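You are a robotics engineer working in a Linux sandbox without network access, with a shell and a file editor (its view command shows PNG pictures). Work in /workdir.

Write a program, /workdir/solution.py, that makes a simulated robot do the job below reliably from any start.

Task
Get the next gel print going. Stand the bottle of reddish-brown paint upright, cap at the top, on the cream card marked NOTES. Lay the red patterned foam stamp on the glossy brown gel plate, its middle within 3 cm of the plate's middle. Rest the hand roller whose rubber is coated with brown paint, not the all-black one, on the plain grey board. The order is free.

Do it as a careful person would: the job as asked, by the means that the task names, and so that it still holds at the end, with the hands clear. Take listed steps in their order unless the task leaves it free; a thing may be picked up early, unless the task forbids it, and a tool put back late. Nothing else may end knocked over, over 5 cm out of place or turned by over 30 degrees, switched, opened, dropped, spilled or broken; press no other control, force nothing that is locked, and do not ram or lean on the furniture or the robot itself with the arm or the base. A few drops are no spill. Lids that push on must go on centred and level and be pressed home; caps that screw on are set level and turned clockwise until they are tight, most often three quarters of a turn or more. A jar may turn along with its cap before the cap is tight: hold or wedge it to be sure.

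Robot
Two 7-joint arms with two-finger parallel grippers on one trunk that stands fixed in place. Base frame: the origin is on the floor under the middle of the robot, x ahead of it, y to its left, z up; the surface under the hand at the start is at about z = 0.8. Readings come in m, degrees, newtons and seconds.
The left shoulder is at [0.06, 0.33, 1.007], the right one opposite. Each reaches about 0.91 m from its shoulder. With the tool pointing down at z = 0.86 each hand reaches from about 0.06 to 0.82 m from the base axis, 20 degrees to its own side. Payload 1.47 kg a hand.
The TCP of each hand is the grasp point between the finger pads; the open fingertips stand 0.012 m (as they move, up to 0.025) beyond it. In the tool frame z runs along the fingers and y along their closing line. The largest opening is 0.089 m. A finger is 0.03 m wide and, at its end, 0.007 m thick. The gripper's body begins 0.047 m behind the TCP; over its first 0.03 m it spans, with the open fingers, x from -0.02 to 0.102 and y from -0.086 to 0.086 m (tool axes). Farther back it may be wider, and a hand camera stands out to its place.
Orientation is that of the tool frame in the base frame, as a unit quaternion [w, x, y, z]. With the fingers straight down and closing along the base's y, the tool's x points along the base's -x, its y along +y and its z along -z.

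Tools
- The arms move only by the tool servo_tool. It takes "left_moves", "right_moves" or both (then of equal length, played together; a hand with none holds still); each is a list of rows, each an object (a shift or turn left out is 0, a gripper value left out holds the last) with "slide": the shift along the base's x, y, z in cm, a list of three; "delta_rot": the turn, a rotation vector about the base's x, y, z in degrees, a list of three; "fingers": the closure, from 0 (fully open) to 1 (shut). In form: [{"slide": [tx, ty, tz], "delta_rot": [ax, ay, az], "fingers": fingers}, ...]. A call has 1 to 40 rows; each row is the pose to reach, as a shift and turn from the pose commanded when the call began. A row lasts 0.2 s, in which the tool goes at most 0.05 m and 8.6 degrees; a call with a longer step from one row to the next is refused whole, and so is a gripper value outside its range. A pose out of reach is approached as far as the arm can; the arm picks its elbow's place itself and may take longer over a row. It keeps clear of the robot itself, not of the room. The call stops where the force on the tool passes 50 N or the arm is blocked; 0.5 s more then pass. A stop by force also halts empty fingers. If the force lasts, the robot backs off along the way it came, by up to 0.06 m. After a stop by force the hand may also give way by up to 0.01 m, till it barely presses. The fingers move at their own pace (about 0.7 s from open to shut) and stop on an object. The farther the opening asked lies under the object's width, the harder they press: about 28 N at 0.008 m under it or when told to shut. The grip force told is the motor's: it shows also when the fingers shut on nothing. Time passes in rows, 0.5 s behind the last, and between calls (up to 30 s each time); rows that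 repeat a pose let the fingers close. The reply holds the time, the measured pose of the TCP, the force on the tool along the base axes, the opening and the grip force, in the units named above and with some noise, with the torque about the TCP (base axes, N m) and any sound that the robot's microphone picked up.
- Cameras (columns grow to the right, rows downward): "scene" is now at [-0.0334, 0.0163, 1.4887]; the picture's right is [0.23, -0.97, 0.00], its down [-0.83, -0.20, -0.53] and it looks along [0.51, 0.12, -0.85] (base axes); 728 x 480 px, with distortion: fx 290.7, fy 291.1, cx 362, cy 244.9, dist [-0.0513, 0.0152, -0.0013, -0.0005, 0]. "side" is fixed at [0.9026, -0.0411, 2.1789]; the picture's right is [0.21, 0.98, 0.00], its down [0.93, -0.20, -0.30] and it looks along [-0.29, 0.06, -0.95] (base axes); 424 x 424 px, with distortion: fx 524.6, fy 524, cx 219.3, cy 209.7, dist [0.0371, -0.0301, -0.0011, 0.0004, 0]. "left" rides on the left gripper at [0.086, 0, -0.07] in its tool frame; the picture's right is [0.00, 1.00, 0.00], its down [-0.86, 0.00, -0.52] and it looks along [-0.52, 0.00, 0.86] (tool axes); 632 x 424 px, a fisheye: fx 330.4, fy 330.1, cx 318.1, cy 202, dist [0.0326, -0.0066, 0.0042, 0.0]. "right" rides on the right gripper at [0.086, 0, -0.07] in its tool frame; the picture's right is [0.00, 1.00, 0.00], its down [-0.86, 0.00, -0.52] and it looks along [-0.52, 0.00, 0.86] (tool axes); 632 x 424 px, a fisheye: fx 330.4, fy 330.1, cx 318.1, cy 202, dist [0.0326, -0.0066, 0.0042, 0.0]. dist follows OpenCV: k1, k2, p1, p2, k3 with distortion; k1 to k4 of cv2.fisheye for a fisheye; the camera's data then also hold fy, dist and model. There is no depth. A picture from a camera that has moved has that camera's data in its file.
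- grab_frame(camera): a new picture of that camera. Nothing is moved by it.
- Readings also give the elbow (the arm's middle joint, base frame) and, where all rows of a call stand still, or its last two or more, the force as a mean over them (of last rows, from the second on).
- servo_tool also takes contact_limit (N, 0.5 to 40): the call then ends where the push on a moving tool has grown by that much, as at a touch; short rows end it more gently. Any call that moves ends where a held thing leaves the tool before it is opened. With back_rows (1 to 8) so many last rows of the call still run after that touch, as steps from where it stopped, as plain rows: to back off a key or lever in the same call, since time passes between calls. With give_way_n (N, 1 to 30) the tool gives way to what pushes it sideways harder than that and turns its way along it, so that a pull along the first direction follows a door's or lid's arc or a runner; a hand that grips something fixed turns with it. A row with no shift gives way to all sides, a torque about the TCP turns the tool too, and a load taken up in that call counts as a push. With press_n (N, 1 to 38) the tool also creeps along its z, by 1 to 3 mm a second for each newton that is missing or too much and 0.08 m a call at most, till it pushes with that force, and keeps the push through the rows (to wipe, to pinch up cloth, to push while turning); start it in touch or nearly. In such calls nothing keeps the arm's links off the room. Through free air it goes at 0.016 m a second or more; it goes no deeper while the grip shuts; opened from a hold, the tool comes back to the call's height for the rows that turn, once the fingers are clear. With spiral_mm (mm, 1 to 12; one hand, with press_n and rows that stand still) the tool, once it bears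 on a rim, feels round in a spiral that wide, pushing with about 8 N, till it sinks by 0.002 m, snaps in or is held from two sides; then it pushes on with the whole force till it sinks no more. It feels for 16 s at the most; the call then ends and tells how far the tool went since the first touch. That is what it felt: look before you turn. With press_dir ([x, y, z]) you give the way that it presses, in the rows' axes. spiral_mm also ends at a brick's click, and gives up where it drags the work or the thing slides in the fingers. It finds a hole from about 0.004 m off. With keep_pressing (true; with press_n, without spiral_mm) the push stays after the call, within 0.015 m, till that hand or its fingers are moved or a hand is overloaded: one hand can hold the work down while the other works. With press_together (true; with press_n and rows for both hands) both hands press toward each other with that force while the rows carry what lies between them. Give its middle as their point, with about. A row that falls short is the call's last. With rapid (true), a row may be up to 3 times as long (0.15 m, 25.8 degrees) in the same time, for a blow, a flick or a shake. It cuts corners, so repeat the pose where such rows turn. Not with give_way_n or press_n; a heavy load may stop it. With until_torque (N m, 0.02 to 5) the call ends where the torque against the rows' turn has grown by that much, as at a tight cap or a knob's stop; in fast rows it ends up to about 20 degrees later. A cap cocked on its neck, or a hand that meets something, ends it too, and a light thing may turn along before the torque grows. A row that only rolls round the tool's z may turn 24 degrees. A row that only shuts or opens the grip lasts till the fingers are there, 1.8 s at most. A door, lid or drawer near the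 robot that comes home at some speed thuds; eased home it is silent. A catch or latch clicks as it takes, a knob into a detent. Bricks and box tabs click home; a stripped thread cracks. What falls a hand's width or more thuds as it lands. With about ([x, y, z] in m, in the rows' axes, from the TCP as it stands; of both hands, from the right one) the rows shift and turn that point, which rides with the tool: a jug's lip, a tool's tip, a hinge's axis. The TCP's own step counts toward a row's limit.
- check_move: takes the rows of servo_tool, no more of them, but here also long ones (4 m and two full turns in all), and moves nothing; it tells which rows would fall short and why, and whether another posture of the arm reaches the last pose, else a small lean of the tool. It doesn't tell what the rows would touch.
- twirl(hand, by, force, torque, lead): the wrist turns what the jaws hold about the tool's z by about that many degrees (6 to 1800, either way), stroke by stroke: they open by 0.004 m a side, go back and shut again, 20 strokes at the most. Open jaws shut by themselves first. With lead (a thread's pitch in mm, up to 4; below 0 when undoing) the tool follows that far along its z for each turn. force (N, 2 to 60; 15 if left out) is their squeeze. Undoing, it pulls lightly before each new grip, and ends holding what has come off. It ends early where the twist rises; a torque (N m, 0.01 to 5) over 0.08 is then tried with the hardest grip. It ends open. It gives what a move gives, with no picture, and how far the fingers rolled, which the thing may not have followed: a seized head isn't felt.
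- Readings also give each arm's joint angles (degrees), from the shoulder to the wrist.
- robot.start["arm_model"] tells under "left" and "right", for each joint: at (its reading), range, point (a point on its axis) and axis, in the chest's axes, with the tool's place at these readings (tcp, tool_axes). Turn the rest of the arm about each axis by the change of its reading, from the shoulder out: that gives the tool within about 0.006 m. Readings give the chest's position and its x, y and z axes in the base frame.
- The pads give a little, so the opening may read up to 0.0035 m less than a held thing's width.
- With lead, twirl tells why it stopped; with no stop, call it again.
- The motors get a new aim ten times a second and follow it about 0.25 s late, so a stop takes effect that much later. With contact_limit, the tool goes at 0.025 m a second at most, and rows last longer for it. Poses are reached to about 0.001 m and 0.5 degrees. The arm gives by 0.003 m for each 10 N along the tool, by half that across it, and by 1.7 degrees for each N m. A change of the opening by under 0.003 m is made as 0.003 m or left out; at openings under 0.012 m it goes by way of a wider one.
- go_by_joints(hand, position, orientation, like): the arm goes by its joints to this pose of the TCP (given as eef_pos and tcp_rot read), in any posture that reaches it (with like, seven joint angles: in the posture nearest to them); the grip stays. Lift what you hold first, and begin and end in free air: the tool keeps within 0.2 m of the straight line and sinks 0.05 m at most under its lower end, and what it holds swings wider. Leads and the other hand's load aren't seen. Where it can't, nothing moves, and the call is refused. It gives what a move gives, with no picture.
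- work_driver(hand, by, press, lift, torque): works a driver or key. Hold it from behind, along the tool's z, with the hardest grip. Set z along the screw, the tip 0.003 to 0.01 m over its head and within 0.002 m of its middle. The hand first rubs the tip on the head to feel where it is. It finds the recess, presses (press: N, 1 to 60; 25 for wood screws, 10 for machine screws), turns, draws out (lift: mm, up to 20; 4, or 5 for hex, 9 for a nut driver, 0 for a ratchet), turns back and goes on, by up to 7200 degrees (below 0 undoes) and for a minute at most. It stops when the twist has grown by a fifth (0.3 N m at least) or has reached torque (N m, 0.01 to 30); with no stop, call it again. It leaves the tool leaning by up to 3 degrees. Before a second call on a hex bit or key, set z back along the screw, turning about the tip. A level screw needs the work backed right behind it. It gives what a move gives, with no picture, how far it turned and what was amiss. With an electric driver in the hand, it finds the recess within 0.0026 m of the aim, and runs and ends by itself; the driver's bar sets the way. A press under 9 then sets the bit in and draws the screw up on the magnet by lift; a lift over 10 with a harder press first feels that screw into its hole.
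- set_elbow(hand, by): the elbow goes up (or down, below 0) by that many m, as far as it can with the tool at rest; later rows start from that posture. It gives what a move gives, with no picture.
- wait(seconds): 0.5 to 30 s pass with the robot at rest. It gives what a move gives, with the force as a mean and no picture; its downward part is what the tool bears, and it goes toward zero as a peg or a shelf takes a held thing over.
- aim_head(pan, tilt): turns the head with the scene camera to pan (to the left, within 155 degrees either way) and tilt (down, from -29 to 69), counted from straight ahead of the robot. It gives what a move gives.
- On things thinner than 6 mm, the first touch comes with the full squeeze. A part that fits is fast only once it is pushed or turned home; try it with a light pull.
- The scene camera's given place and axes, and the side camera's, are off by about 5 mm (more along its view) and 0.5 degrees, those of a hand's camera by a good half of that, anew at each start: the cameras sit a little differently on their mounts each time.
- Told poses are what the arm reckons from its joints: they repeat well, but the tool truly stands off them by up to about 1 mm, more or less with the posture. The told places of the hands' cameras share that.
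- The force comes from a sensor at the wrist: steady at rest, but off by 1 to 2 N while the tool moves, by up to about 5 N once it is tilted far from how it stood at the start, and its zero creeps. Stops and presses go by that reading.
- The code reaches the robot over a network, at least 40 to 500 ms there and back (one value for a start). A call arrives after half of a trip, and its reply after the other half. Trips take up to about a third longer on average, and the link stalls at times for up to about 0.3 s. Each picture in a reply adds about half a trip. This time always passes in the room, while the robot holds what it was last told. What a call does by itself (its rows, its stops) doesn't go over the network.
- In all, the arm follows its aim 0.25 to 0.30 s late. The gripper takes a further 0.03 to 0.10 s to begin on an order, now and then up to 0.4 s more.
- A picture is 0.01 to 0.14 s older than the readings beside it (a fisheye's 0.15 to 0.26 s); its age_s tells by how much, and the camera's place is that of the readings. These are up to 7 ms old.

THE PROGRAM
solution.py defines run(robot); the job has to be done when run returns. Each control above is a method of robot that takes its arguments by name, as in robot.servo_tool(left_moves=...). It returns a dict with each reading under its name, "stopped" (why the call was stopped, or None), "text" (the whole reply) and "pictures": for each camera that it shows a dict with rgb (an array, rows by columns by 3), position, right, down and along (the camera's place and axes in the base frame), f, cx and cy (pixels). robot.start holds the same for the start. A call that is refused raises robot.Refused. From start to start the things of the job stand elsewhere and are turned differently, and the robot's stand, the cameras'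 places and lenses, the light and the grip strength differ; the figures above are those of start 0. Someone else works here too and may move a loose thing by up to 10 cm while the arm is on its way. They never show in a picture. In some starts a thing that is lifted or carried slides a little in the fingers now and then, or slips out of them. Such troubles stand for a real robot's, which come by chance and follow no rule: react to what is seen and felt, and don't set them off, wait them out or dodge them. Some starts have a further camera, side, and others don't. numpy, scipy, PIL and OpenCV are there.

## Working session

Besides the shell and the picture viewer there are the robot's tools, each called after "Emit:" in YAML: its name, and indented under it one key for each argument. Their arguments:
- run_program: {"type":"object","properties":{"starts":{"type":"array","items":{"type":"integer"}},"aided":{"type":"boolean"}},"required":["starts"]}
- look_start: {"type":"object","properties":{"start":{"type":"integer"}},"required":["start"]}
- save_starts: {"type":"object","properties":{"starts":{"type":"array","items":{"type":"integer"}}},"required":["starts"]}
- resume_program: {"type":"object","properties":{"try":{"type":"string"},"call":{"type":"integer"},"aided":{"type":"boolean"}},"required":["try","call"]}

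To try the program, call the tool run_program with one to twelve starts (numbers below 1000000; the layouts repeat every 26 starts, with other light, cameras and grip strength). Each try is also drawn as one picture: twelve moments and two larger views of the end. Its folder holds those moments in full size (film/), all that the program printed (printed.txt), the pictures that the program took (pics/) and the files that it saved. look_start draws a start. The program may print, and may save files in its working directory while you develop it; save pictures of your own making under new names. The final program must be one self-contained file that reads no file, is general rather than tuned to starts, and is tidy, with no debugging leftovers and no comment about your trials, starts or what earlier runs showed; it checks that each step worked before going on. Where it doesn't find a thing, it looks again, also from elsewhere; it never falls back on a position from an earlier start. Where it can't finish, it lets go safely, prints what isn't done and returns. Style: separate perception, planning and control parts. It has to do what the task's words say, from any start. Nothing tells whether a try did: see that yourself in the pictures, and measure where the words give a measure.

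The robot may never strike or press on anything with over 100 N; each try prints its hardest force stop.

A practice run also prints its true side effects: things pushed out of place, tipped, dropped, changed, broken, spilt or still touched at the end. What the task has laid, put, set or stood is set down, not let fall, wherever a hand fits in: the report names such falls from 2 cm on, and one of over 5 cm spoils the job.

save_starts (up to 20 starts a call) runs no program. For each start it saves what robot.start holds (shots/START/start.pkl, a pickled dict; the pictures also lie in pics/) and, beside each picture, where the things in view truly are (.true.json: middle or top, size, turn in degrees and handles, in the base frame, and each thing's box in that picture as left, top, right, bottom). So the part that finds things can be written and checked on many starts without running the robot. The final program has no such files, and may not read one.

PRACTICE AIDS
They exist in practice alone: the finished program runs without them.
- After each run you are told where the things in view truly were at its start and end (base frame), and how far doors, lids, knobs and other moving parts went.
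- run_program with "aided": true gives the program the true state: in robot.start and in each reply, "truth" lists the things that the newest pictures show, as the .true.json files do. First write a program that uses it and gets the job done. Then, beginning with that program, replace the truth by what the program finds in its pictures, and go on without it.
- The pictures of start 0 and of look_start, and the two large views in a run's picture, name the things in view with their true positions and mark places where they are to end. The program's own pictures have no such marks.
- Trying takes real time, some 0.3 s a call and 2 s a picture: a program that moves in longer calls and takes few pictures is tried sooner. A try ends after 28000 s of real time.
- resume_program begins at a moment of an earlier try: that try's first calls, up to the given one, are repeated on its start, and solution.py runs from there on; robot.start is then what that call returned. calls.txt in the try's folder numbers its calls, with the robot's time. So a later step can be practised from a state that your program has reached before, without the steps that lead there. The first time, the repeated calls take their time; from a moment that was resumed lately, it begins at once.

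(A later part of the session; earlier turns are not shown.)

```bash
cd /workdir; cat src/c_plan.py
```

```text
# ======================================================================================
# Planning
# ======================================================================================

DOWN = np.diag([-1.0, 1.0, -1.0])
TRAVEL_Z = 1.0                      # the TCP's height at which an empty hand passes over everything
MIDDLE_ROLL, ROLL_RANGE = 178.0, 168.0
WRIST_BEHIND_TCP, WRIST_OFFSET, WRIST_REACH = 0.247, 0.076, 0.635


def tool_axes(yaw, lean=0.0):
    """Fingers down with the camera behind them, seen along `yaw`, then leaning forward."""
    return turn(Z, yaw) @ turn(Y, -lean) @ DOWN


def swing_and_yaw(axes):
    """Splits the tool's axes into a swing from straight down (a rotation vector) and a yaw."""
    hinge = np.cross(-Z, axes[:, 2])
    swing = unit(hinge) * math.atan2(np.linalg.norm(hinge), -axes[2, 2])
    return swing, bearing(-Rotation.from_rotvec(-swing).apply(axes[:, 0]))


@dataclass(frozen=True, eq=False)
class Side:
    """What one arm can reach."""
    name: str
    sign: int
    shoulder: np.ndarray

    def to_flange(self, tool):
        return tool.at - WRIST_BEHIND_TCP * tool.axes[:, 2] - self.shoulder

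    def roll(self, tool, near=MIDDLE_ROLL):
        """The tool's turn against the arm, which is about the last joint's angle plus MIDDLE_ROLL."""
        return near + wrap(self.sign * (swing_and_yaw(tool.axes)[1] - bearing(self.to_flange(tool))) - near)

    def ease(self, tool):
        """1 well inside the arm's reach and the wrist's range, 0 at their limits, below 0 beyond."""
        flange, pointing = self.to_flange(tool), tool.axes[:, 2]
        wrist = flange - WRIST_OFFSET * unit(flange - (flange @ pointing) * pointing)
        return min(1.0, (WRIST_REACH - float(np.linalg.norm(wrist))) / 0.06,
                   (ROLL_RANGE - abs(self.roll(tool) - MIDDLE_ROLL)) / 40)

    def effort(self, start, end):
        """A small cost for a move, which only tells equally good choices apart."""
        return 0.2 * flat_distance(start.at, end.at) + 0.0008 * abs(self.roll(end) - self.roll(start))

    def parking(self):
        at = self.shoulder + [0.16, self.sign * 0.29, 0.07]
        return Pose(at, tool_axes(bearing(at - self.shoulder) + self.sign * 90))

    def path(self, waypoints, step, near=MIDDLE_ROLL):
        """Poses a row apart through the waypoints, turning the way that the wrist's range allows."""
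        poses, turn_step = [], min(7.5, 250 * step)
        for start, end in zip(waypoints, waypoints[1:]):
            (swing, yaw), (end_swing, end_yaw) = swing_and_yaw(start.axes), swing_and_yaw(end.axes)
            spin = wrap(end_yaw - yaw)
            if abs(spin) > 20:
                spin = (self.sign * (self.roll(end) - self.roll(start, near))
                        + wrap(bearing(self.to_flange(end)) - bearing(self.to_flange(start))))
            near = self.roll(end, self.roll(start, near) + self.sign * spin)
            angle = abs(spin) + math.degrees(np.linalg.norm(end_swing - swing))
            count = max(1, math.ceil(np.linalg.norm(end.at - start.at) / step), math.ceil(angle / turn_step))
            for share in np.arange(1, count + 1) / count:
                lean = Rotation.from_rotvec(swing + share * (end_swing - swing)).as_matrix()
                poses.append(Pose(start.at + share * (end.at - start.at), lean @ tool_axes(yaw + share * spin)))
        return poses


SIDES = (Side("left", 1, np.array([0.06, 0.33, 1.007])), Side("right", -1, np.array([0.06, -0.33, 1.007])))


def look_pose(point, yaw, slant):
    """The tool at travel height with its camera on the point, `slant` off the vertical."""
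    axes = tool_axes(yaw, slant - HAND_CAMERA_TILT)
    offset = axes @ HAND_CAMERA
    back = (TRAVEL_Z + offset[2] - point[2]) * math.tan(math.radians(slant))
    return Pose(point - back * heading_vector(yaw) - offset, axes).at_height(TRAVEL_Z)


def plan_look(hands, point, slant, yaws=range(0, 360, 20)):
    """The side and pose from which to look at a point. `hands` holds each usable side's tool pose."""
    options = [(side, look_pose(point, yaw, angle), abs(abs(angle) - slant))
               for side in hands for yaw in yaws for angle in range(-20, 71, 10)]
    side, pose, _ = max(options, key=lambda o: o[0].ease(o[1]) - 0.02 * o[2] - o[0].effort(hands[o[0]], o[1]))
    return side, pose


def room(points, obstacles, plenty, least=0.0):
    """1 where the points keep `plenty` away from all obstacles, 0 where they keep only `least`."""
    return min([1.0] + [(obstacle.gap(points) - least) / (plenty - least) for obstacle in obstacles])


@dataclass(frozen=True, eq=False)
class Transfer:
    side: Side
    pick: Pose      # of the tool
    goal: Pose      # of the thing

    def short_of_pick(self, distance):
        return self.pick.shifted(-distance * self.pick.axes[:, 2])


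def plan_transfer(chore, hands, thing, place, obstacles):
    """The best side, grip and goal for a thing among the chore's first workable choices, or None."""
    hand = np.concatenate(hand_blocks(chore.opening))

    def space(tool, clearance=0.0):
        points = tool.apply(hand)
        return room(points, obstacles, 0.02, clearance) if points[:, 2].min() > TABLE_Z else -1.0

    def scored(grip, cost, goals):
        pick = thing.pose @ grip
        pick_space = space(pick, chore.clearance)
        sides = [side for side in hands if pick_space > 0 and side.ease(pick) > 0]
        for goal, goal_space in goals if sides else ():
            release = goal @ grip
            release_space = min(space(release), goal_space)
            for side in sides:
                margins = (pick_space, side.ease(pick), release_space, side.ease(release))
                if min(margins) > 0:
                    effort = side.effort(hands[side], pick) + side.effort(pick, release)
                    yield sum(margins) - cost - effort, Transfer(side, pick, goal)

    for grips, goals in chore.choices(thing, place):
        goals = [(goal, room(goal.apply(thing.model.corners()), obstacles, 0.05)) for goal in goals]
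        options = [option for grip, cost in grips for option in scored(grip, cost, goals)]
        if options:
            return max(options, key=lambda option: option[0])[1]
    return None


def plan_first_finger(pick, plate):
    """The side (-1 or 1 along the tool's y) of the finger that nudges the stamp: up its slope where
    it leans, else away from the plate."""
    slope = pick.axes[2, 1]
    if abs(slope) > 0.04:
        return -1 if slope > 0 else 1
    return min((-1, 1), key=lambda side: plate.gap(pick.apply([side * FULL_OPENING / 2 * Y])))


def plan_drag(hands, stamp, plate):
    """The side and pose with which shut fingertips touch the stamp's middle, and a shift away from the plate."""
    at = stamp.pose.at + fingertip_reach(0) * Z
    side, pose = max(((side, Pose(at, tool_axes(yaw))) for side in hands for yaw in range(0, 360, 30)),
                     key=lambda option: option[0].ease(option[1]) - option[0].effort(hands[option[0]], option[1]))
    return side, pose, 0.07 * plate.outward(stamp.pose.at)


def plan_carry(side, start, end, load, gap, obstacles):
    """Tool poses from `start` to above `end` that keep the load (points in the tool frame) `gap` over
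    the table, so that it can't fall far. It turns where there is the most room for that."""
    def low(tool):
        return tool.shifted((TABLE_Z + gap - tool.apply(load)[:, 2].min()) * Z)

    def route(shift):
        turning = Pose(start.at + shift, start.axes)
        waypoints = [start, turning, Pose(turning.at, end.axes), end]
        return [low(tool) for tool in side.path([low(tool) for tool in waypoints], 0.02)]

    def merit(poses):
        points = np.concatenate([tool.apply(load) for tool in poses])
        later = np.concatenate([tool.apply(load) for tool in poses[len(poses) // 5:]])
        return (room(points, obstacles, 0.01) + room(later, obstacles, 0.04)
                + min(side.ease(tool) for tool in poses[::2]) - 0.01 * len(poses))

    shifts = [np.zeros(3), end.at - start.at] + [far * heading_vector(way) for far in (0.06, 0.12) for way in range(0, 360, 45)]
    return side.path([start, low(start)], 0.01) + max(map(route, shifts), key=merit)


def laid_on(place, model, heading):
    """A long thing on the middle of a flat one, either way round."""
    return [resting(model, *place.pose.at[:2], heading + flip).shifted(place.model.rest_height * Z) for flip in (0, 180)]


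# A chore tells what goes where and when that is done. Its choices come in the order in which they
# are tried: grips (poses of the tool in the thing's frame, each with a cost) and goals (poses of the
# thing). `opening` is that of the fingers on their way in, `clearance` the room they need there,
# `widths` the range in which they stop on a rigid thing, and `carry_gap` its height when carried.

class StampChore:
    words = "the red stamp is not on the middle of the gel plate"
    thing, place = STAMP, PLATE
    opening, clearance, widths, carry_gap = FULL_OPENING, 0.009, None, 0.03

    @staticmethod
    def is_done(stamp, plate):
        return flat_distance(stamp.pose.at, plate.pose.at) < 0.02

    @staticmethod
    def choices(stamp, plate):
        """Gripped across its width, the fingertips just clear of what it lies on. It passes the plate's
        edge end first, so that there is room for the fingers wherever it might come to lie."""
        height = fingertip_reach(FULL_OPENING) + 0.0025 - STAMP.rest_height
        yield ([(Pose(np.array([x, 0, height]), tool_axes(yaw)), 10 * abs(x))
                for x in (0, -0.015, 0.015, -0.03, 0.03, -0.042, 0.042) for yaw in (0, 180)],
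               laid_on(plate, STAMP, bearing(plate.outward(stamp.pose.at))))


class RollerChore:
    words = "the brown roller is not on the grey board"
    thing, place = ROLLER, BOARD
    opening, clearance, widths, carry_gap = 0.045, 0.0, (0.012, 0.026), 0.028

    @staticmethod
    def is_done(roller, board):
        feet = [[-0.08, 0, 0], [0.073, -0.05, 0], [0.073, 0.05, 0]]
        return board.overhang(roller.pose.apply(feet)) < -0.002

    @staticmethod
    def choices(roller, board):
        """Gripped by the handle, as near to the heavy rubber as there is room."""
        yield [(Pose(np.array([x, 0, 0.014]), tool_axes(yaw)), 15 * abs(x - 0.003))
               for x in (0.003, -0.012, -0.027) for yaw in (0, 180)], laid_on(board, ROLLER, board.pose.heading)


class BottleChore:
    words = "the paint bottle does not stand on the NOTES card"
    thing, place = BOTTLE, CARD
    opening, clearance, widths, carry_gap = FULL_OPENING, 0.0, (0.05, 0.066), 0.034

    @staticmethod
    def is_done(bottle, card):
        return bottle.model is UPRIGHT_BOTTLE and flat_distance(bottle.pose.at, card.pose.at) < 0.018

    @staticmethod
    def grip(spin, lean, flip=0):
        axes = turn(X, spin) @ tool_axes(180, lean) @ turn(Z, flip)
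        return Pose(0.0135 * X - 0.004 * axes[:, 2], axes)

    @staticmethod
    def standing_on(card):
        return [resting(UPRIGHT_BOTTLE, *card.pose.at[:2], heading).shifted(CARD.rest_height * Z)
                for heading in range(0, 360, 15)]

    @classmethod
    def choices(cls, bottle, card):
        """The fingers lean toward the bottle's base, so that they still point down once it stands.
        Where no arm can grip it so, it is first laid down nearer to the robot."""
        if bottle.model is UPRIGHT_BOTTLE:
            yield [(cls.grip(spin, 28), 0) for spin in range(0, 360, 15)], cls.standing_on(card)
            return
        yield [(cls.grip(0, lean), 0.03 * (28 - lean)) for lean in (28, 23, 18)], cls.standing_on(card)
        yield ([(cls.grip(spin, lean, flip), 0.005 * (abs(spin) + abs(lean)))
                for spin in (0, -18, 18) for lean in (0, -20, 20, -35, 35) for flip in (0, 180)],
               [resting(BOTTLE, 0.54, y, heading) for y in (-0.25, -0.12, 0.3) for heading in (135, 180, 225)])


CHORES = (StampChore, RollerChore, BottleChore)
```

```bash
cd /workdir; cat src/d_ctrl.py src/e_job.py
```

```text
# ======================================================================================
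# Control
# ======================================================================================

MOST_ROWS = 40
FREE_STEP, NEAR_STEP, FEELING_STEP = 0.04, 0.015, 0.003     # per row
PARKED_JOINTS = (-18, -35, -31, 125, -17, 86, -72)          # from here the elbow stays high over the table


class Setback(Exception):
    """A step did not work out."""


class OutOfReach(Setback):
    """The arm did not get to its aim, though nothing stopped it."""


class Body:
    """The robot with its latest readings."""

    def __init__(self, robot):
        self.robot, self.readings = robot, robot.start
        self.arms = {side: Arm(self, side) for side in SIDES}

    def call(self, tool, **arguments):
        """Gives the reason why the call was stopped, or None."""
        try:
            self.readings = getattr(self.robot, tool)(**arguments)
        except self.robot.Refused as refusal:
            raise Setback(f"{tool} was refused: {refusal}") from refusal
        return self.readings["stopped"]

    def view(self, camera, mount_error=(0, 0, 0)):
        self.call("wait", seconds=0.5)
        view = View(self.robot.grab_frame(camera=camera)["pictures"][camera], mount_error)
        return view.without([arm.pose.apply(block) for arm in self.arms.values() for block in hand_blocks(arm.opening)])

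    def hands(self):
        return {side: arm.pose for side, arm in self.arms.items()}

    def other(self, arm):
        return next(other for other in self.arms.values() if other is not arm)


class Arm:
    def __init__(self, body, side):
        self.body, self.side = body, side
        self.mount_error = np.zeros(3)      # of its camera

    def _reading(self, name):
        return self.body.readings[f"{self.side.name}_{name}"]

    @property
    def pose(self):
        w, x, y, z = self._reading("tcp_rot")
        return Pose(np.array(self._reading("eef_pos")), Rotation.from_quat([x, y, z, w]).as_matrix())

    @property
    def joints(self):
        return np.array(self._reading("joint angles"))

    @property
    def elbow_sags(self):
        return abs(self.joints[2]) > 45

    @property
    def opening(self):
        return self._reading("grip_width")

    @property
    def holds(self):
        return self.opening > 0.008 and self._reading("finger_force") > 3

    def is_at(self, pose, distance=0.004, angle=2.5):
        return np.linalg.norm(self.pose.at - pose.at) < distance and self.pose.angle_to(pose) < angle

    def view(self):
        return self.body.view(self.side.name, self.mount_error)

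    def _servo(self, poses, openings=None, **options):
        start = self.pose
        rows = [{"slide": (100 * (pose.at - start.at)).tolist(),
                 "delta_rot": np.degrees(Rotation.from_matrix(pose.axes @ start.axes.T).as_rotvec()).tolist()}
                for pose in poses]
        for row, opening in zip(rows, openings or ()):
            row["fingers"] = float(np.clip(1 - opening / FULL_OPENING, 0, 1))
        return self.body.call("servo_tool", **{f"{self.side.name}_moves": rows}, **options)

    def follow(self, poses, **options):
        """Plays the poses as rows. Gives True where a touch ended them, as `contact_limit` asked."""
        while poses:
            count = next((i for i, pose in enumerate(poses[:MOST_ROWS]) if self.pose.angle_to(pose) > 160), MOST_ROWS)
            rows, poses = poses[:count], poses[count:]
            stopped = self._servo(rows + rows[-1:] * (len(rows) < MOST_ROWS), **options)
            if stopped and "contact_limit" in options and "as was asked" in stopped:
                return True
            if stopped:
                raise Setback(f"the {self.side.name} arm was {stopped}")
            if not self.is_at(rows[-1], 0.008, 4):
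                raise OutOfReach(f"the {self.side.name} arm fell short of its aim")
        return False

    def move(self, *waypoints, step=FREE_STEP, **options):
        roll = self.joints[6] + MIDDLE_ROLL
        return self.follow(self.side.path([self.pose, *waypoints], step, roll), **options)

    def feel(self, *waypoints, limit=4, step=FEELING_STEP):
        """Moves slowly until something is touched, and tells whether it was."""
        return self.move(*waypoints, step=step, contact_limit=limit)

    def travel(self, goal):
        """To the goal by way of the travel height."""
        here = self.pose
        if self.is_at(goal, 0.03, 15):
            self.move(goal, step=NEAR_STEP)
        else:
            self.move(*(pose.at_height(max(pose.at[2], TRAVEL_Z)) for pose in (here, goal)), goal)

    def park(self):
        """Out of the way, and back in the posture from which the arm drifts as it works."""
        parking = self.side.parking()
        if not self.is_at(parking, 0.02, 10):
            with suppress(OutOfReach):
                self.travel(parking)
        if abs(self.joints - PARKED_JOINTS).max() > 25:
            x, y, z, w = Rotation.from_matrix(parking.axes).as_quat().tolist()
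            stopped = self.body.call("go_by_joints", hand=self.side.name, position=parking.at.tolist(),
                                     orientation=[w, x, y, z], like=list(PARKED_JOINTS))
            if stopped:
                raise Setback(f"the {self.side.name} arm was {stopped}")

    def set_opening(self, opening):
        self._servo([self.pose], [opening])

    def ease_fingers(self, opening):
        """Changes the opening by small steps while the fingertips keep their place along the tool."""
        start, openings = self.pose, np.linspace(self.opening, opening, 8)[1:].tolist() + [opening] * 2
        self._servo([start.shifted((fingertip_reach(self.opening) - fingertip_reach(width)) * start.axes[:, 2])
                     for width in openings], openings)

    def back_off(self, distance=0.1):
        self.move(self.pose.shifted(-distance * self.pose.axes[:, 2]), step=NEAR_STEP)
        self.set_opening(FULL_OPENING)

    def grip_rigid(self, pick, widths):
        """Goes in along the fingers and shuts them on a thing whose width lies within `widths`."""
        if self.feel(pick, limit=5, step=0.005) and not self.is_at(pick, 0.01, 4):
            raise Setback("the fingers met something on their way in")
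        self.set_opening(0)
        if not (self.holds and widths[0] < self.opening < widths[1]):
            raise Setback(f"the fingers closed to {self.opening:.3f} m, which is not the thing's width")

    def grip_foam(self, pick, first):
        """Grips a flat thing that is nearly as wide as the open jaws. With the hand tilted, the finger
        on side `first` goes down beside it and nudges it; the other then just clears its far edge."""
        tip = np.array([0, first * FULL_OPENING / 2, fingertip_reach(FULL_OPENING)])
        outward = first * pick.axes[:, 1]

        def poised(tilt, out, up=0.0):
            axes = pick.axes @ turn(X, first * tilt)
            return Pose(pick.apply(tip) + out * outward + up * Z - axes @ tip, axes)

        self.move(poised(8, 0.008, 0.016), step=NEAR_STEP)
        if self.feel(poised(8, 0.008), step=0.002):
            raise Setback("the first finger met something on its way down")
        self.move(poised(8, -0.004), step=0.002)
        if self.feel(poised(0, -0.006), step=0.004) and self.pose.angle_to(pick) > 2:
            raise Setback("the second finger did not get down beside the stamp")
        self.ease_fingers(0.06)
        if not self.holds:
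            raise Setback("the fingers closed on nothing")

    def drag(self, touch, shift):
        """Slides a flat thing along under the shut fingertips, which meet it at the pose `touch`."""
        self.travel(touch.shifted(0.05 * Z))
        self.set_opening(0)
        if not self.feel(touch.shifted(-0.006 * Z), limit=3):
            raise Setback("the fingertips found nothing to slide")
        stopped = self._servo([self.pose.shifted(share * shift) for share in np.linspace(0, 1, 20)], press_n=5)
        if stopped:
            raise Setback(f"the {self.side.name} arm was {stopped}")
        self.back_off()

    def carry(self, poses):
        self.follow(poses)
        if not self.holds:
            raise Setback("the thing slipped out of the fingers")

    def set_down(self, expected_z):
        """Lowers what is held until it rests on something. A touch that comes early is tried again."""
        for _ in range(3):
            if not self.feel(self.pose.at_height(expected_z - 0.02), limit=4, step=0.002):
                raise Setback("nothing took the thing's weight")
            if self.pose.at[2] < expected_z + 0.006:
                return

    def let_go(self):
        """Ends a failed step: puts down what is still held, and gets the hand clear."""
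        if self.holds:
            self.feel(self.pose.at_height(TABLE_Z))
        if self.pose.at[2] < TRAVEL_Z - 0.02:
            self.set_opening(min(FULL_OPENING, self.opening + 0.035))
            self.back_off(0.08)


# ======================================================================================
# The job
# ======================================================================================

HEAD_AIMS = ((0, 52), (28, 55), (-28, 55), (0, 38))     # pan, tilt
SEARCH_SPOTS = [np.array([x, y, TABLE_Z]) for x, y in
                ((0.75, 0.0), (0.75, 0.3), (0.42, 0.45), (0.42, 0.1), (0.42, -0.3), (0.75, -0.3))]
SECOND_SLANT = 40
CLEAR_QUALITY = 0.7
ATTEMPTS = 6    # for each chore


class Job:
    def __init__(self, robot):
        self.body = Body(robot)
        self.known = {}     # the latest sighting of each thing, by name
        self.calibrated = set()
        self.attempts = dict.fromkeys(CHORES, 0)

    # Looking

    def note(self, view, model, area):
        sighting = find(view, model, area, self.known)
        if sighting:
            self.known[model.name] = sighting
        return sighting

    def survey(self, models, aim=HEAD_AIMS[0]):
        """Looks over the table with the head camera, and tells whether it found all of these."""
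        for arm in self.body.arms.values():
            arm.park()
        self.body.call("aim_head", pan=aim[0], tilt=aim[1])
        view = self.body.view("scene")
        return all([self.note(view, model, WORK_AREA) for model in models])

    def take_arm(self, side):
        arm = self.body.arms[side]
        self.body.other(arm).park()
        if arm.elbow_sags:
            arm.park()
        return arm

    def calibrate(self, arm, view, sighting):
        """Looks at a thing again from its other side, which shows how the hand's camera is mounted."""
        self.calibrated.add(arm)
        yaws = swing_and_yaw(arm.pose.axes)[1] + np.arange(120, 241, 20)
        arm.travel(plan_look({arm.side: arm.pose}, sighting.pose.at, 0, yaws)[1])
        other_view = arm.view()
        other = find_shape(other_view, sighting.model, area_round(sighting.pose.at, 0.15), sighting.pose)
        if other.quality > CLEAR_QUALITY and flat_distance(other.pose.at, sighting.pose.at) < 0.025:
            arm.mount_error = mount_error((view, other_view), (sighting, other))

    def look_for(self, model, spot, slant):
        side, pose = plan_look(self.body.hands(), spot, slant)
        arm = self.take_arm(side)
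        arm.travel(pose)
        view = arm.view()
        sighting = self.note(view, model, area_round(spot, 0.25))
        if arm not in self.calibrated and model in (STAMP, PLATE, BOARD) and sighting and sighting.quality > CLEAR_QUALITY:
            self.calibrate(arm, view, sighting)
            sighting = self.note(arm.view(), model, area_round(spot, 0.25))
        return sighting

    def looks_to_try(self, model):
        """Spots and slants: where the thing was last, where the head camera finds it, then everywhere."""
        for aim in (None, *HEAD_AIMS):
            if model.name in self.known if aim is None else self.survey([model], aim):
                sighting = self.known[model.name]
                yield sighting.pose.at, sighting.model.slant
                yield sighting.pose.at, SECOND_SLANT
        yield from ((spot, SECOND_SLANT if model is BOTTLE else 0) for spot in SEARCH_SPOTS)

    def locate(self, model):
        """A fresh sighting from close by."""
        for spot, slant in self.looks_to_try(model):
            sighting = self.look_for(model, spot, slant)
            if sighting and (flat_distance(sighting.pose.at, spot) > 0.07 or slant != sighting.model.slant):
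                sighting = self.look_for(model, sighting.pose.at, sighting.model.slant) or sighting
            if sighting:
                return sighting
        raise Setback(f"the {model.name} is nowhere to be seen")

    def inspect(self, chore):
        """Looks closely at a thing and its place, and tells whether the chore is done."""
        thing, place = self.locate(chore.thing), self.known.get(chore.place.name)
        if chore.place is CARD and place and thing.gap(place.pose.apply([WORD_ON_CARD])) < 0.03:
            # The bottle hides the word, unless the card has moved.
            place = self.look_for(CARD, place.pose.at, 0) or place
        else:
            place = self.locate(chore.place)
        return chore.is_done(thing, place)

    # Handling

    def obstacles(self, chore):
        thing = self.known[chore.thing.name]
        names = {PLATE.name, STAMP.name, ROLLER.name, BOTTLE.name} - {chore.thing.name}
        if thing.model is STAMP_ON_PLATE:
            names.discard(PLATE.name)
        return [self.known[name] for name in sorted(names) if name in self.known]

    def plan(self, chore, hands):
        thing, place = self.known[chore.thing.name], self.known[chore.place.name]
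        return plan_transfer(chore, hands, thing, place, self.obstacles(chore))

    def make_room(self, chore):
        """For a thing that can't be gripped where it lies. The stamp can be slid away from the plate."""
        if chore is not StampChore:
            raise Setback(f"there is no way to grip the {chore.thing.name}")
        side, touch, shift = plan_drag(self.body.hands(), self.known[STAMP.name], self.known[PLATE.name])
        self.take_arm(side).drag(touch, shift)

    def approach(self, arm, chore, transfer):
        """Brings the hand to just short of its grip, looking again until the thing is where expected."""
        for _ in range(5):
            arm.travel(transfer.short_of_pick(0.14))
            if not self.note(arm.view(), chore.thing, area_round(transfer.pick.at, 0.25)):
                raise Setback(f"the {chore.thing.name} is no longer under the hand")
            earlier, transfer = transfer, self.plan(chore, {arm.side: arm.pose})
            if not transfer:
                raise Setback(f"this hand can no longer grip the {chore.thing.name}")
            if flat_distance(earlier.pick.at, transfer.pick.at) < 0.015 and earlier.pick.angle_to(transfer.pick) < 8:
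                arm.set_opening(chore.opening)
                arm.move(transfer.short_of_pick(0.08), step=NEAR_STEP)
                return transfer
        raise Setback(f"the {chore.thing.name} does not keep still")

    @staticmethod
    def check_hold(arm, chore, held):
        """The thing's pose in the tool frame now. Only the bottle's place is so small that a slide matters."""
        seen = find_held_bottle(arm.view(), arm.pose, held) if chore is BottleChore else None
        return seen or held

    def grip(self, arm, chore, pick):
        """Grips the thing and gives its pose in the tool frame; the fingers have centred it."""
        if chore.widths:
            arm.grip_rigid(pick, chore.widths)
        else:
            arm.grip_foam(pick, plan_first_finger(pick, self.known[PLATE.name]))
        held = arm.pose.inverse() @ self.known[chore.thing.name].pose
        return self.check_hold(arm, chore, held.shifted(-held.at[1] * Y))

    def deliver(self, arm, chore, held, goal):
        """Carries what is held to its goal, sets it down and opens the fingers."""
        others = [thing for thing in self.obstacles(chore) if thing.model is not chore.place]
        for _ in range(3):
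            load = held.apply(chore.thing.corners())
            arm.carry(plan_carry(arm.side, arm.pose, goal @ held.inverse(), load, chore.carry_gap, others))
            earlier, held = held, self.check_hold(arm, chore, held)
            if np.linalg.norm(held.at - earlier.at) < 0.005:
                break
        arm.set_down((goal @ held.inverse()).at[2])
        if chore.widths:
            arm.set_opening(chore.opening)
        else:
            arm.ease_fingers(chore.opening)

    def handle(self, chore):
        transfer = self.plan(chore, self.body.hands())
        if not transfer:
            self.make_room(chore)
            return
        arm = self.take_arm(transfer.side)
        transfer = self.approach(arm, chore, transfer)
        held = self.grip(arm, chore, transfer.pick)
        try:
            self.deliver(arm, chore, held, transfer.goal)
        finally:
            left_at = arm.pose @ held
            model = UPRIGHT_BOTTLE if left_at.axes[2, 0] > 0.7 else chore.thing
            self.known[model.name] = Sighting(model, resting(model, *left_at.at[:2], left_at.heading), 0)
        arm.back_off()

    # The whole

    @contextmanager
    def guarded(self, what):
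        """After a setback, both hands let go safely, and the job goes on."""
        try:
            yield
        except Setback as setback:
            print(f"Setback with the {what}: {setback}.")
            for arm in self.body.arms.values():
                try:
                    arm.let_go()
                except Setback as further:
                    print(f"While letting go: {further}.")

    def see_to(self, chore):
        """Works at a chore until a close look finds it done, and tells whether it is."""
        while True:
            with self.guarded(chore.thing.name):
                if self.inspect(chore):
                    return True
                if self.attempts[chore] < ATTEMPTS:
                    self.handle(chore)
            if self.attempts[chore] == ATTEMPTS:
                return False
            self.attempts[chore] += 1

    def run(self):
        """Gives what is not done. Whenever something was handled, the other chores are looked at again."""
        with self.guarded("first look"):
            self.survey([model for chore in CHORES for model in (chore.thing, chore.place)])
        waiting, done = list(CHORES), {}
        while waiting:
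            chore = waiting.pop(0)
            attempts = self.attempts[chore]
            done[chore] = self.see_to(chore)
            if self.attempts[chore] > attempts:
                waiting += [other for other in CHORES if other is not chore and other not in waiting]
        for arm in self.body.arms.values():
            with self.guarded(f"{arm.side.name} arm"):
                arm.park()
        return [chore.words for chore in CHORES if not done[chore]]


def run(robot):
    left_over = Job(robot).run()
    print("Not done: " + "; ".join(left_over) + "." if left_over else "Done: stamp, roller and bottle are in their places.")
```

```bash
cd /workdir; cat build.sh; ls dev tools runs; cat dev/s1.py dev/sab.py; cat tools/seg.sh; ls runs/017*; cat dev/wrap*.py 2>/dev/null | head -120
```

```text
#!/bin/bash
cd /workdir
cat src/a_head.py src/b_perc.py src/c_plan.py src/d_ctrl.py src/e_job.py > final.py
if [ "$1" = final ]; then cp final.py solution.py; else cat final.py dev/wrap.py $1 > solution.py; fi
python -c "import ast;ast.parse(open('solution.py').read())" && wc -l solution.py
dev:
base.py
e1.py
e2.py
e3.py
e4.py
e5.py
s1.py
sab.py
v1.py
v2.py
v3.py
wrap.py
x1.py
x2.py
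x3.py

runs:
003_start0
004_start0
005_start0
006_start2
007_start2
008_start0
009_start0
009_start2
010_start1
010_start3
010_start4
010_start5
010_start6
010_start7
011_start1
012_start1
013_start1
014_start1
014_start3
014_start4
014_start5
015_start10
015_start11
015_start13
015_start14
015_start15
015_start18
015_start8
015_start9
016_start12
016_start16
016_start17
016_start20
017_start17
017_start21
017_start22
017_start23

tools:
cal.py
col.py
dep.py
ev.py
ev1.py
ev2.py
eva.py
evb.py
evb2.py
evh.py
lib.py
mont.py
plan1.py
pr.sh
rep.py
seg.sh
summ.py
tile.py
vis.py
SCEN={1.0645:dict(stamp=(0.02,0.12,10),bottle=(0.0,-0.03,-70)),        #17
      1.069:dict(stamp=(0.03,0.14,45),bottle=(0.02,-0.06,60)),          #21
      1.1123:dict(stamp=(-0.12,0.12,30),bottle=(0.0,0.0,100)),          #22 at the plate's corner
      1.0456:dict(stamp=(0.0,0.136,0),bottle=0.55),                     #23 small overlap
      }

# sabotage of the first delivery of each chore
def _scenario(robot):
    z=robot.start['left_eef_pos'][2]
    return SCEN[min(SCEN,key=lambda k:abs(k-z))]
_deliver=Job.deliver; USED=set()
def deliver(self,arm,chore,held,goal):
    sc=_scenario(self.body.robot).get(chore.thing.name)
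    if sc is None or chore in USED: return _deliver(self,arm,chore,held,goal)
    USED.add(chore); others=[t for t in self.obstacles(chore) if t.model is not chore.place]; load=held.apply(chore.thing.corners())
    if isinstance(sc,float):
        ps=plan_carry(arm.side,arm.pose,goal@held.inverse(),load,chore.carry_gap,others); arm.carry(ps[:int(len(ps)*sc)])
    else:
        p=self.known[chore.place.name].pose.at
        gs=[resting(chore.thing,p[0]+sc[0],p[1]+sc[1],sc[2]+f) for f in ((0,180) if chore is StampChore else (0,))]
        g=max(gs,key=lambda g:arm.side.ease(g@held.inverse()))
        arm.carry(plan_carry(arm.side,arm.pose,g@held.inverse(),load,0.02 if chore is StampChore else 0.012,others))
        if chore is BottleChore: arm.set_down((g@held.inverse()).at[2])
    arm.set_opening(chore.opening); raise Setback('SABOTAGE')
Job.deliver=deliver
# seg.sh run pattern before after [occurrence]
f=runs/$1/log.txt; n=$(grep -n "$2" $f | sed -n "${5:-1}p" | cut -d: -f1)
sed -n "$((n-$3)),$((n+$4))p" $f | grep -v "^\[.*snap" | sed 's/ q \[.*\] ez/ ez/; s/ (.* hand): the/:/' | cut -c1-${W:-165}
runs/017_start17:
calls.txt
film
film.png
held_22.pkl
log.txt
pics
printed.txt
snap_01_scene.pkl
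snap_02_left.pkl
snap_03_left.pkl
snap_04_left.pkl
snap_05_left.pkl
snap_06_left.pkl
snap_07_left.pkl
snap_08_left.pkl
snap_09_left.pkl
snap_10_left.pkl
snap_11_left.pkl
snap_12_left.pkl
snap_13_right.pkl
snap_14_right.pkl
snap_15_right.pkl
snap_16_right.pkl
snap_17_right.pkl
snap_18_right.pkl
snap_19_right.pkl
snap_20_right.pkl
snap_21_left.pkl
snap_22_left.pkl
snap_23_right.pkl
snap_24_right.pkl
snap_25_left.pkl
snap_26_left.pkl
solution.py

runs/017_start21:
calls.txt
film
film.png
held_22.pkl
held_26.pkl
held_27.pkl
held_31.pkl
held_35.pkl
held_36.pkl
log.txt
pics
printed.txt
snap_01_scene.pkl
snap_02_left.pkl
snap_03_left.pkl
snap_04_left.pkl
snap_05_left.pkl
snap_06_left.pkl
snap_07_left.pkl
snap_08_left.pkl
snap_09_left.pkl
snap_10_left.pkl
snap_11_left.pkl
snap_12_left.pkl
snap_13_right.pkl
snap_14_right.pkl
snap_15_right.pkl
snap_16_right.pkl
snap_17_right.pkl
snap_18_right.pkl
snap_19_right.pkl
snap_20_left.pkl
snap_21_left.pkl
snap_22_left.pkl
snap_23_right.pkl
snap_24_left.pkl
snap_25_right.pkl
snap_26_right.pkl
snap_27_right.pkl
snap_28_right.pkl
snap_29_left.pkl
snap_30_left.pkl
snap_31_left.pkl
snap_32_right.pkl
snap_33_left.pkl
snap_34_left.pkl
snap_35_left.pkl
snap_36_left.pkl
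snap_37_left.pkl
snap_38_left.pkl
snap_39_left.pkl
snap_40_left.pkl
snap_41_right.pkl
snap_42_right.pkl
solution.py

runs/017_start22:
calls.txt
film
film.png
held_25.pkl
held_29.pkl
held_30.pkl
log.txt
pics
printed.txt
snap_01_scene.pkl
snap_02_left.pkl
snap_03_left.pkl
snap_04_left.pkl
snap_05_left.pkl
snap_06_left.pkl
snap_07_left.pkl
snap_08_left.pkl
snap_09_left.pkl
snap_10_left.pkl
snap_11_left.pkl
snap_12_left.pkl
snap_13_left.pkl
snap_14_left.pkl
snap_15_left.pkl
snap_16_right.pkl
snap_17_right.pkl
snap_18_right.pkl
snap_19_right.pkl
snap_20_right.pkl
snap_21_right.pkl
snap_22_right.pkl
snap_23_left.pkl
snap_24_left.pkl
snap_25_left.pkl
snap_26_left.pkl
snap_27_left.pkl
snap_28_left.pkl
snap_29_left.pkl
snap_30_left.pkl
snap_31_left.pkl
snap_32_left.pkl
snap_33_left.pkl
snap_34_left.pkl
snap_35_right.pkl
snap_36_right.pkl
solution.py

runs/017_start23:
calls.txt
film
film.png
held_30.pkl
held_34.pkl
held_38.pkl
held_39.pkl
held_40.pkl
log.txt
pics
printed.txt
snap_01_scene.pkl
snap_02_left.pkl
snap_03_left.pkl
snap_04_left.pkl
snap_05_left.pkl
snap_06_left.pkl
snap_07_left.pkl
snap_08_left.pkl
snap_09_left.pkl
snap_10_left.pkl
snap_11_left.pkl
snap_12_left.pkl
snap_13_left.pkl
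snap_14_left.pkl
snap_15_left.pkl
snap_16_right.pkl
snap_17_right.pkl
snap_18_right.pkl
snap_19_right.pkl
snap_20_right.pkl
snap_21_right.pkl
snap_22_right.pkl
snap_23_right.pkl
snap_24_scene.pkl
snap_25_right.pkl
snap_26_right.pkl
snap_27_scene.pkl
snap_28_left.pkl
snap_29_left.pkl
snap_30_left.pkl
snap_31_left.pkl
snap_32_left.pkl
snap_33_right.pkl
snap_34_right.pkl
snap_35_right.pkl
snap_36_left.pkl
snap_37_right.pkl
snap_38_right.pkl
snap_39_right.pkl
snap_40_right.pkl
snap_41_left.pkl
snap_42_left.pkl
snap_43_left.pkl
snap_44_left.pkl
snap_45_right.pkl
snap_46_right.pkl
solution.py


# ---------------- dev wrapper ----------------
import pickle, time, traceback
NAMES={'stamp':'damask foam stamp','plate':'gel printing plate','board':'greyboard cover','card':'chipboard journal card','roller':'sienna brayer','bottle':'burnt sienna paint bottle'}
LOG=open('log.txt','w')
def log(*a): print(*a,file=LOG,flush=True)
TR={}; ST={'n':0,'calls':0}
def truepose(name,th):
    t=th.get(NAMES[name])
    if not t: return None
    c=np.array(t['centre']); y=t['yaw']
    if name in('stamp','board','plate'): return c,y+90
    if name=='card': return c,y
    if name=='roller': return c+0.007*heading_vector(y+90),y+90
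    l=th.get('burnt sienna paint bottle lid')
    if l is None: return c,None
    u=unit(np.array(l['centre'])-c); return c+0.0045*u,bearing(u) if abs(u[2])<0.7 else None
class Spy:
    def __init__(s,r): s.r=r; s.start=r.start; s.Refused=r.Refused; s.last=r.start; s.truth(r.start)
    def truth(s,rep):
        for t in rep.get('truth') or []:
            o=TR.get(t['name']); TR[t['name']]=t
            if o and t['name'] in NAMES.values() and np.linalg.norm(np.array(o['centre'])-t['centre'])>0.004:
                rel=''
                for h in('left','right'):
                    p=np.array(s.last[h+'_eef_pos']); w,x,y,z=s.last[h+'_tcp_rot']; R=Rotation.from_quat([x,y,z,w]).as_matrix()
                    if np.linalg.norm(p-t['centre'])<0.07:
                        rel=f" in {h}: {np.round(R.T@(t['centre']-p)*1000)}"
                        if 'bottle' in t['name']:
                            l=[q for q in rep['truth'] if q['name'].endswith('paint bottle lid')]
                            if l: u=R.T@(np.array(l[0]['centre'])-t['centre']); rel+=f" lean {math.degrees(math.atan2(-u[2],u[0])):.1f}"
                log('      TRUE',t['name'][-14:],o['centre'],'->',t['centre'],'yaw',o['yaw'],'->',t['yaw'],'tilt',t['tilt'],rel)
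    def __getattr__(s,name):
        def f(**kw):
            t=time.time(); rep=getattr(s.r,name)(**kw); ST['calls']+=1
            if name=='grab_frame':
                ST['n']+=1
                pickle.dump(dict(rep,readings={k:v for k,v in s.last.items() if k not in('pictures','truth','text')}),open(f"snap_{ST['n']:02d}_{kw['camera']}.pkl",'wb'))
                log(f"[{ST['calls']}] snap {ST['n']} {kw['camera']}")
            elif 'clock' in rep: s.last=rep
            if name=='servo_tool':
                h='left' if 'left_moves' in kw else 'right'; fr=[r.get('fingers') for r in kw[h+'_moves']][-1]
                log(f"[{ST['calls']}] t{rep['clock']:.0f} {h[0].upper()} n{len(kw[h+'_moves'])}",'feel' if 'contact_limit' in kw else '', '' if fr is None else f'f{fr:.2f}',rep[h+'_eef_pos'],'q',[round(x) for x in rep[h+'_joint angles']],'ez',rep[h+'_elbow'][2],'F',rep[h+'_ft_force'],'w',rep[h+'_grip_width'],rep[h+'_finger_force'],(rep['stopped'] or '').replace('stopped in row','STOP')[:60])
            if name=='go_by_joints': h=kw['hand']; log(f"[{ST['calls']}] t{rep['clock']:.0f} GBJ {h}",[round(x) for x in rep[h+'_joint angles']],rep['stopped'] or '')
            s.truth(rep)
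            return rep
        return f
_find=find
def find(view,model,area,known):
    keep=LEAST_QUALITY[model.name]; LEAST_QUALITY[model.name]=-1
    t=time.time(); r=_find(view,model,area,known); LEAST_QUALITY[model.name]=keep
    if r is None: log('   see',model.name,'none'); return None
    tp=truepose(model.name,TR); e=''
    if tp: e=f"err {np.round((r.pose.at-tp[0])[:2]*1000)} {0 if tp[1] is None or not r.model.period else wrap(r.pose.heading-tp[1],r.model.period):.1f}"
    log('   see',model.name+('^' if r.model is not model else ''),f'q{r.quality:.2f}',np.round(r.pose.at[:2],3),f'{r.pose.heading:.0f}',e,'REJECTED' if r.quality<keep else '')
    return r if r.quality>=keep else None
_me=mount_error
def mount_error(v,s):
    r=_me(v,s); log('   CAL',np.round(r*1000,1)); return r
_fih=find_held_bottle
def find_held_bottle(view,tool,held):
    r=_fih(view,tool,held); tp=truepose('bottle',TR)
    pickle.dump((tool.at,tool.axes,held.at,held.axes,view.eye),open(f"held_{ST['n']:02d}.pkl",'wb'))
    log('   INHAND snap',ST['n'],'thought',np.round(held.at*1000),'seen',r and np.round(r.at*1000),'true',tp and np.round(tool.inverse().apply(tp[0])*1000)); return r
_print=print
def print(*a,**k):
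    _print(*a,**k)
    if 'file' not in k: log('PRINT',*a)
_run=run
def run(robot):
    try: _run(Spy(robot))
    except Exception: print(traceback.format_exc()[-1500:])
```

```bash
cd /workdir; n=$(grep -n "fell short" runs/017_start17/log.txt | head -1 | cut -d: -f1); sed -n "$((n-10)),$((n+25))p" runs/017_start17/log.txt | cut -c1-220
```

```text
[106] t221 L n5   [0.443, -0.0612, 0.9033] q [49, 10, 3, 122, -39, 37, -99] ez 1.2872 F [0.0, 0.0, -0.4] w 0.0887 0.1 
[107] t226 L n18 feel  [0.481, -0.0614, 0.8324] q [47, 22, 0, 118, -46, 28, -94] ez 1.2601 F [0.1, 0.0, -0.2] w 0.0887 0.0 
[108] t227 L n1  f1.00 [0.4808, -0.0612, 0.8324] q [47, 22, 0, 118, -46, 28, -94] ez 1.2601 F [-0.3, 0.2, 1.0] w 0.0576 28.0 
[110] snap 22 left
   INHAND snap 22 thought [-12.   0.  10.] seen [-13.   0.  10.] true [-14.   0.  11.]
[111] t237 L n40   [0.6549, 0.0988, 0.8525] q [33, 52, -10, 58, -11, 82, -62] ez 1.1439 F [0.3, 0.0, -2.9] w 0.0576 27.3 
      TRUE a paint bottle [0.503, -0.061, 0.829] -> [0.655, 0.12, 0.847] yaw -90.0 -> 1.0 tilt 84  in left: [-18.  -0.  13.] lean 28.1
[112] t240 L n8   [0.6545, 0.1014, 0.8435] q [35, 75, -37, 22, 14, 104, -51] ez 1.0408 F [0.0, 0.0, -2.6] w 0.0576 27.7 
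      TRUE a paint bottle [0.655, 0.12, 0.847] -> [0.647, 0.122, 0.84] yaw 1.0 -> 19.0 tilt 90  in left: [-18.   0.  13.] lean 28.2
[113] t241 L n18 feel  [0.654, 0.1022, 0.8422] q [34, 76, -36, 21, 14, 105, -50] ez 1.0369 F [0.3, 0.1, -2.5] w 0.0576 28.1 
PRINT Setback with the bottle: the left arm fell short of its aim.
[114] t243 L n16 feel  [0.654, 0.1017, 0.8346] q [37, 73, -34, 28, 11, 101, -50] ez 1.0508 F [-0.2, 0.2, -2.0] w 0.0576 28.5 STOP 6 (left hand): the force on the tool changed by as much
      TRUE a paint bottle [0.647, 0.123, 0.839] -> [0.647, 0.122, 0.831] yaw 20.0 -> 19.0 tilt 90  in left: [-17.  -0.  13.] lean 27.6
[115] t244 L n1  f0.00 [0.6541, 0.1016, 0.8346] q [37, 73, -34, 28, 11, 101, -50] ez 1.0508 F [0.1, -0.1, 0.1] w 0.0887 0.0 
[116] t246 L n7   [0.6528, 0.0999, 0.8393] q [36, 73, -34, 26, 11, 102, -50] ez 1.0487 F [0.1, 0.0, 0.3] w 0.0887 0.1 
PRINT While letting go: the left arm fell short of its aim.
[117] t246 L n17   [0.6518, 0.1011, 0.8505] q [33, 76, -32, 18, 11, 107, -50] ez 1.0341 F [0.0, 0.1, -0.2] w 0.0887 0.1 
PRINT Setback with the bottle: the left arm fell short of its aim.
[118] t247 L n1  f0.00 [0.6518, 0.1011, 0.8508] q [33, 76, -32, 18, 11, 107, -50] ez 1.0349 F [0.0, 0.1, 0.0] w 0.0887 0.1 
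[119] t248 L n7   [0.6515, 0.1007, 0.8541] q [33, 76, -32, 18, 11, 107, -50] ez 1.036 F [0.1, 0.1, 0.2] w 0.0887 0.0 
PRINT While letting go: the left arm fell short of its aim.
[120] t249 L n16   [0.6493, 0.1011, 0.8771] q [35, 72, -32, 22, 10, 107, -50] ez 1.0571 F [0.0, -0.1, 0.0] w 0.0887 0.0 
PRINT Setback with the bottle: the left arm fell short of its aim.
[121] t250 L n1  f0.00 [0.6495, 0.1007, 0.8785] q [35, 72, -32, 22, 10, 107, -50] ez 1.058 F [0.1, 0.0, 0.2] w 0.0887 0.0 
[122] t250 L n7   [0.6491, 0.0995, 0.8793] q [34, 72, -32, 21, 10, 108, -50] ez 1.054 F [-0.1, 0.0, 0.5] w 0.0887 0.1 
PRINT While letting go: the left arm fell short of its aim.
[123] t251 L n16   [0.6483, 0.1009, 0.8911] q [35, 70, -31, 24, 8, 107, -51] ez 1.066 F [0.0, 0.0, 1.0] w 0.0887 0.1 
PRINT Setback with the bottle: the left arm fell short of its aim.
[124] t252 L n1  f0.00 [0.6478, 0.101, 0.8903] q [35, 70, -31, 23, 8, 107, -50] ez 1.0649 F [0.1, 0.1, 0.1] w 0.0887 0.0 
[125] t253 L n7   [0.6476, 0.0998, 0.8932] q [35, 69, -29, 25, 6, 106, -50] ez 1.0709 F [-0.1, 0.1, 0.1] w 0.0887 0.0 
PRINT While letting go: the left arm fell short of its aim.
[126] t254 L n15   [0.6459, 0.1012, 0.904] q [35, 68, -29, 24, 6, 108, -50] ez 1.0741 F [0.1, 0.2, 0.1] w 0.0887 0.1 
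PRINT Setback with the bottle: the left arm fell short of its aim.
[127] t255 L n1  f0.00 [0.6458, 0.1011, 0.9042] q [35, 68, -29, 24, 6, 108, -50] ez 1.0741 F [0.1, 0.1, 0.1] w 0.0887 0.0 
[128] t256 L n7   [0.6448, 0.1001, 0.9066] q [35, 68, -29, 24, 6, 108, -50] ez 1.0748 F [0.1, 0.2, 0.1] w 0.0887 0.1 
PRINT While letting go: the left arm fell short of its aim.
```

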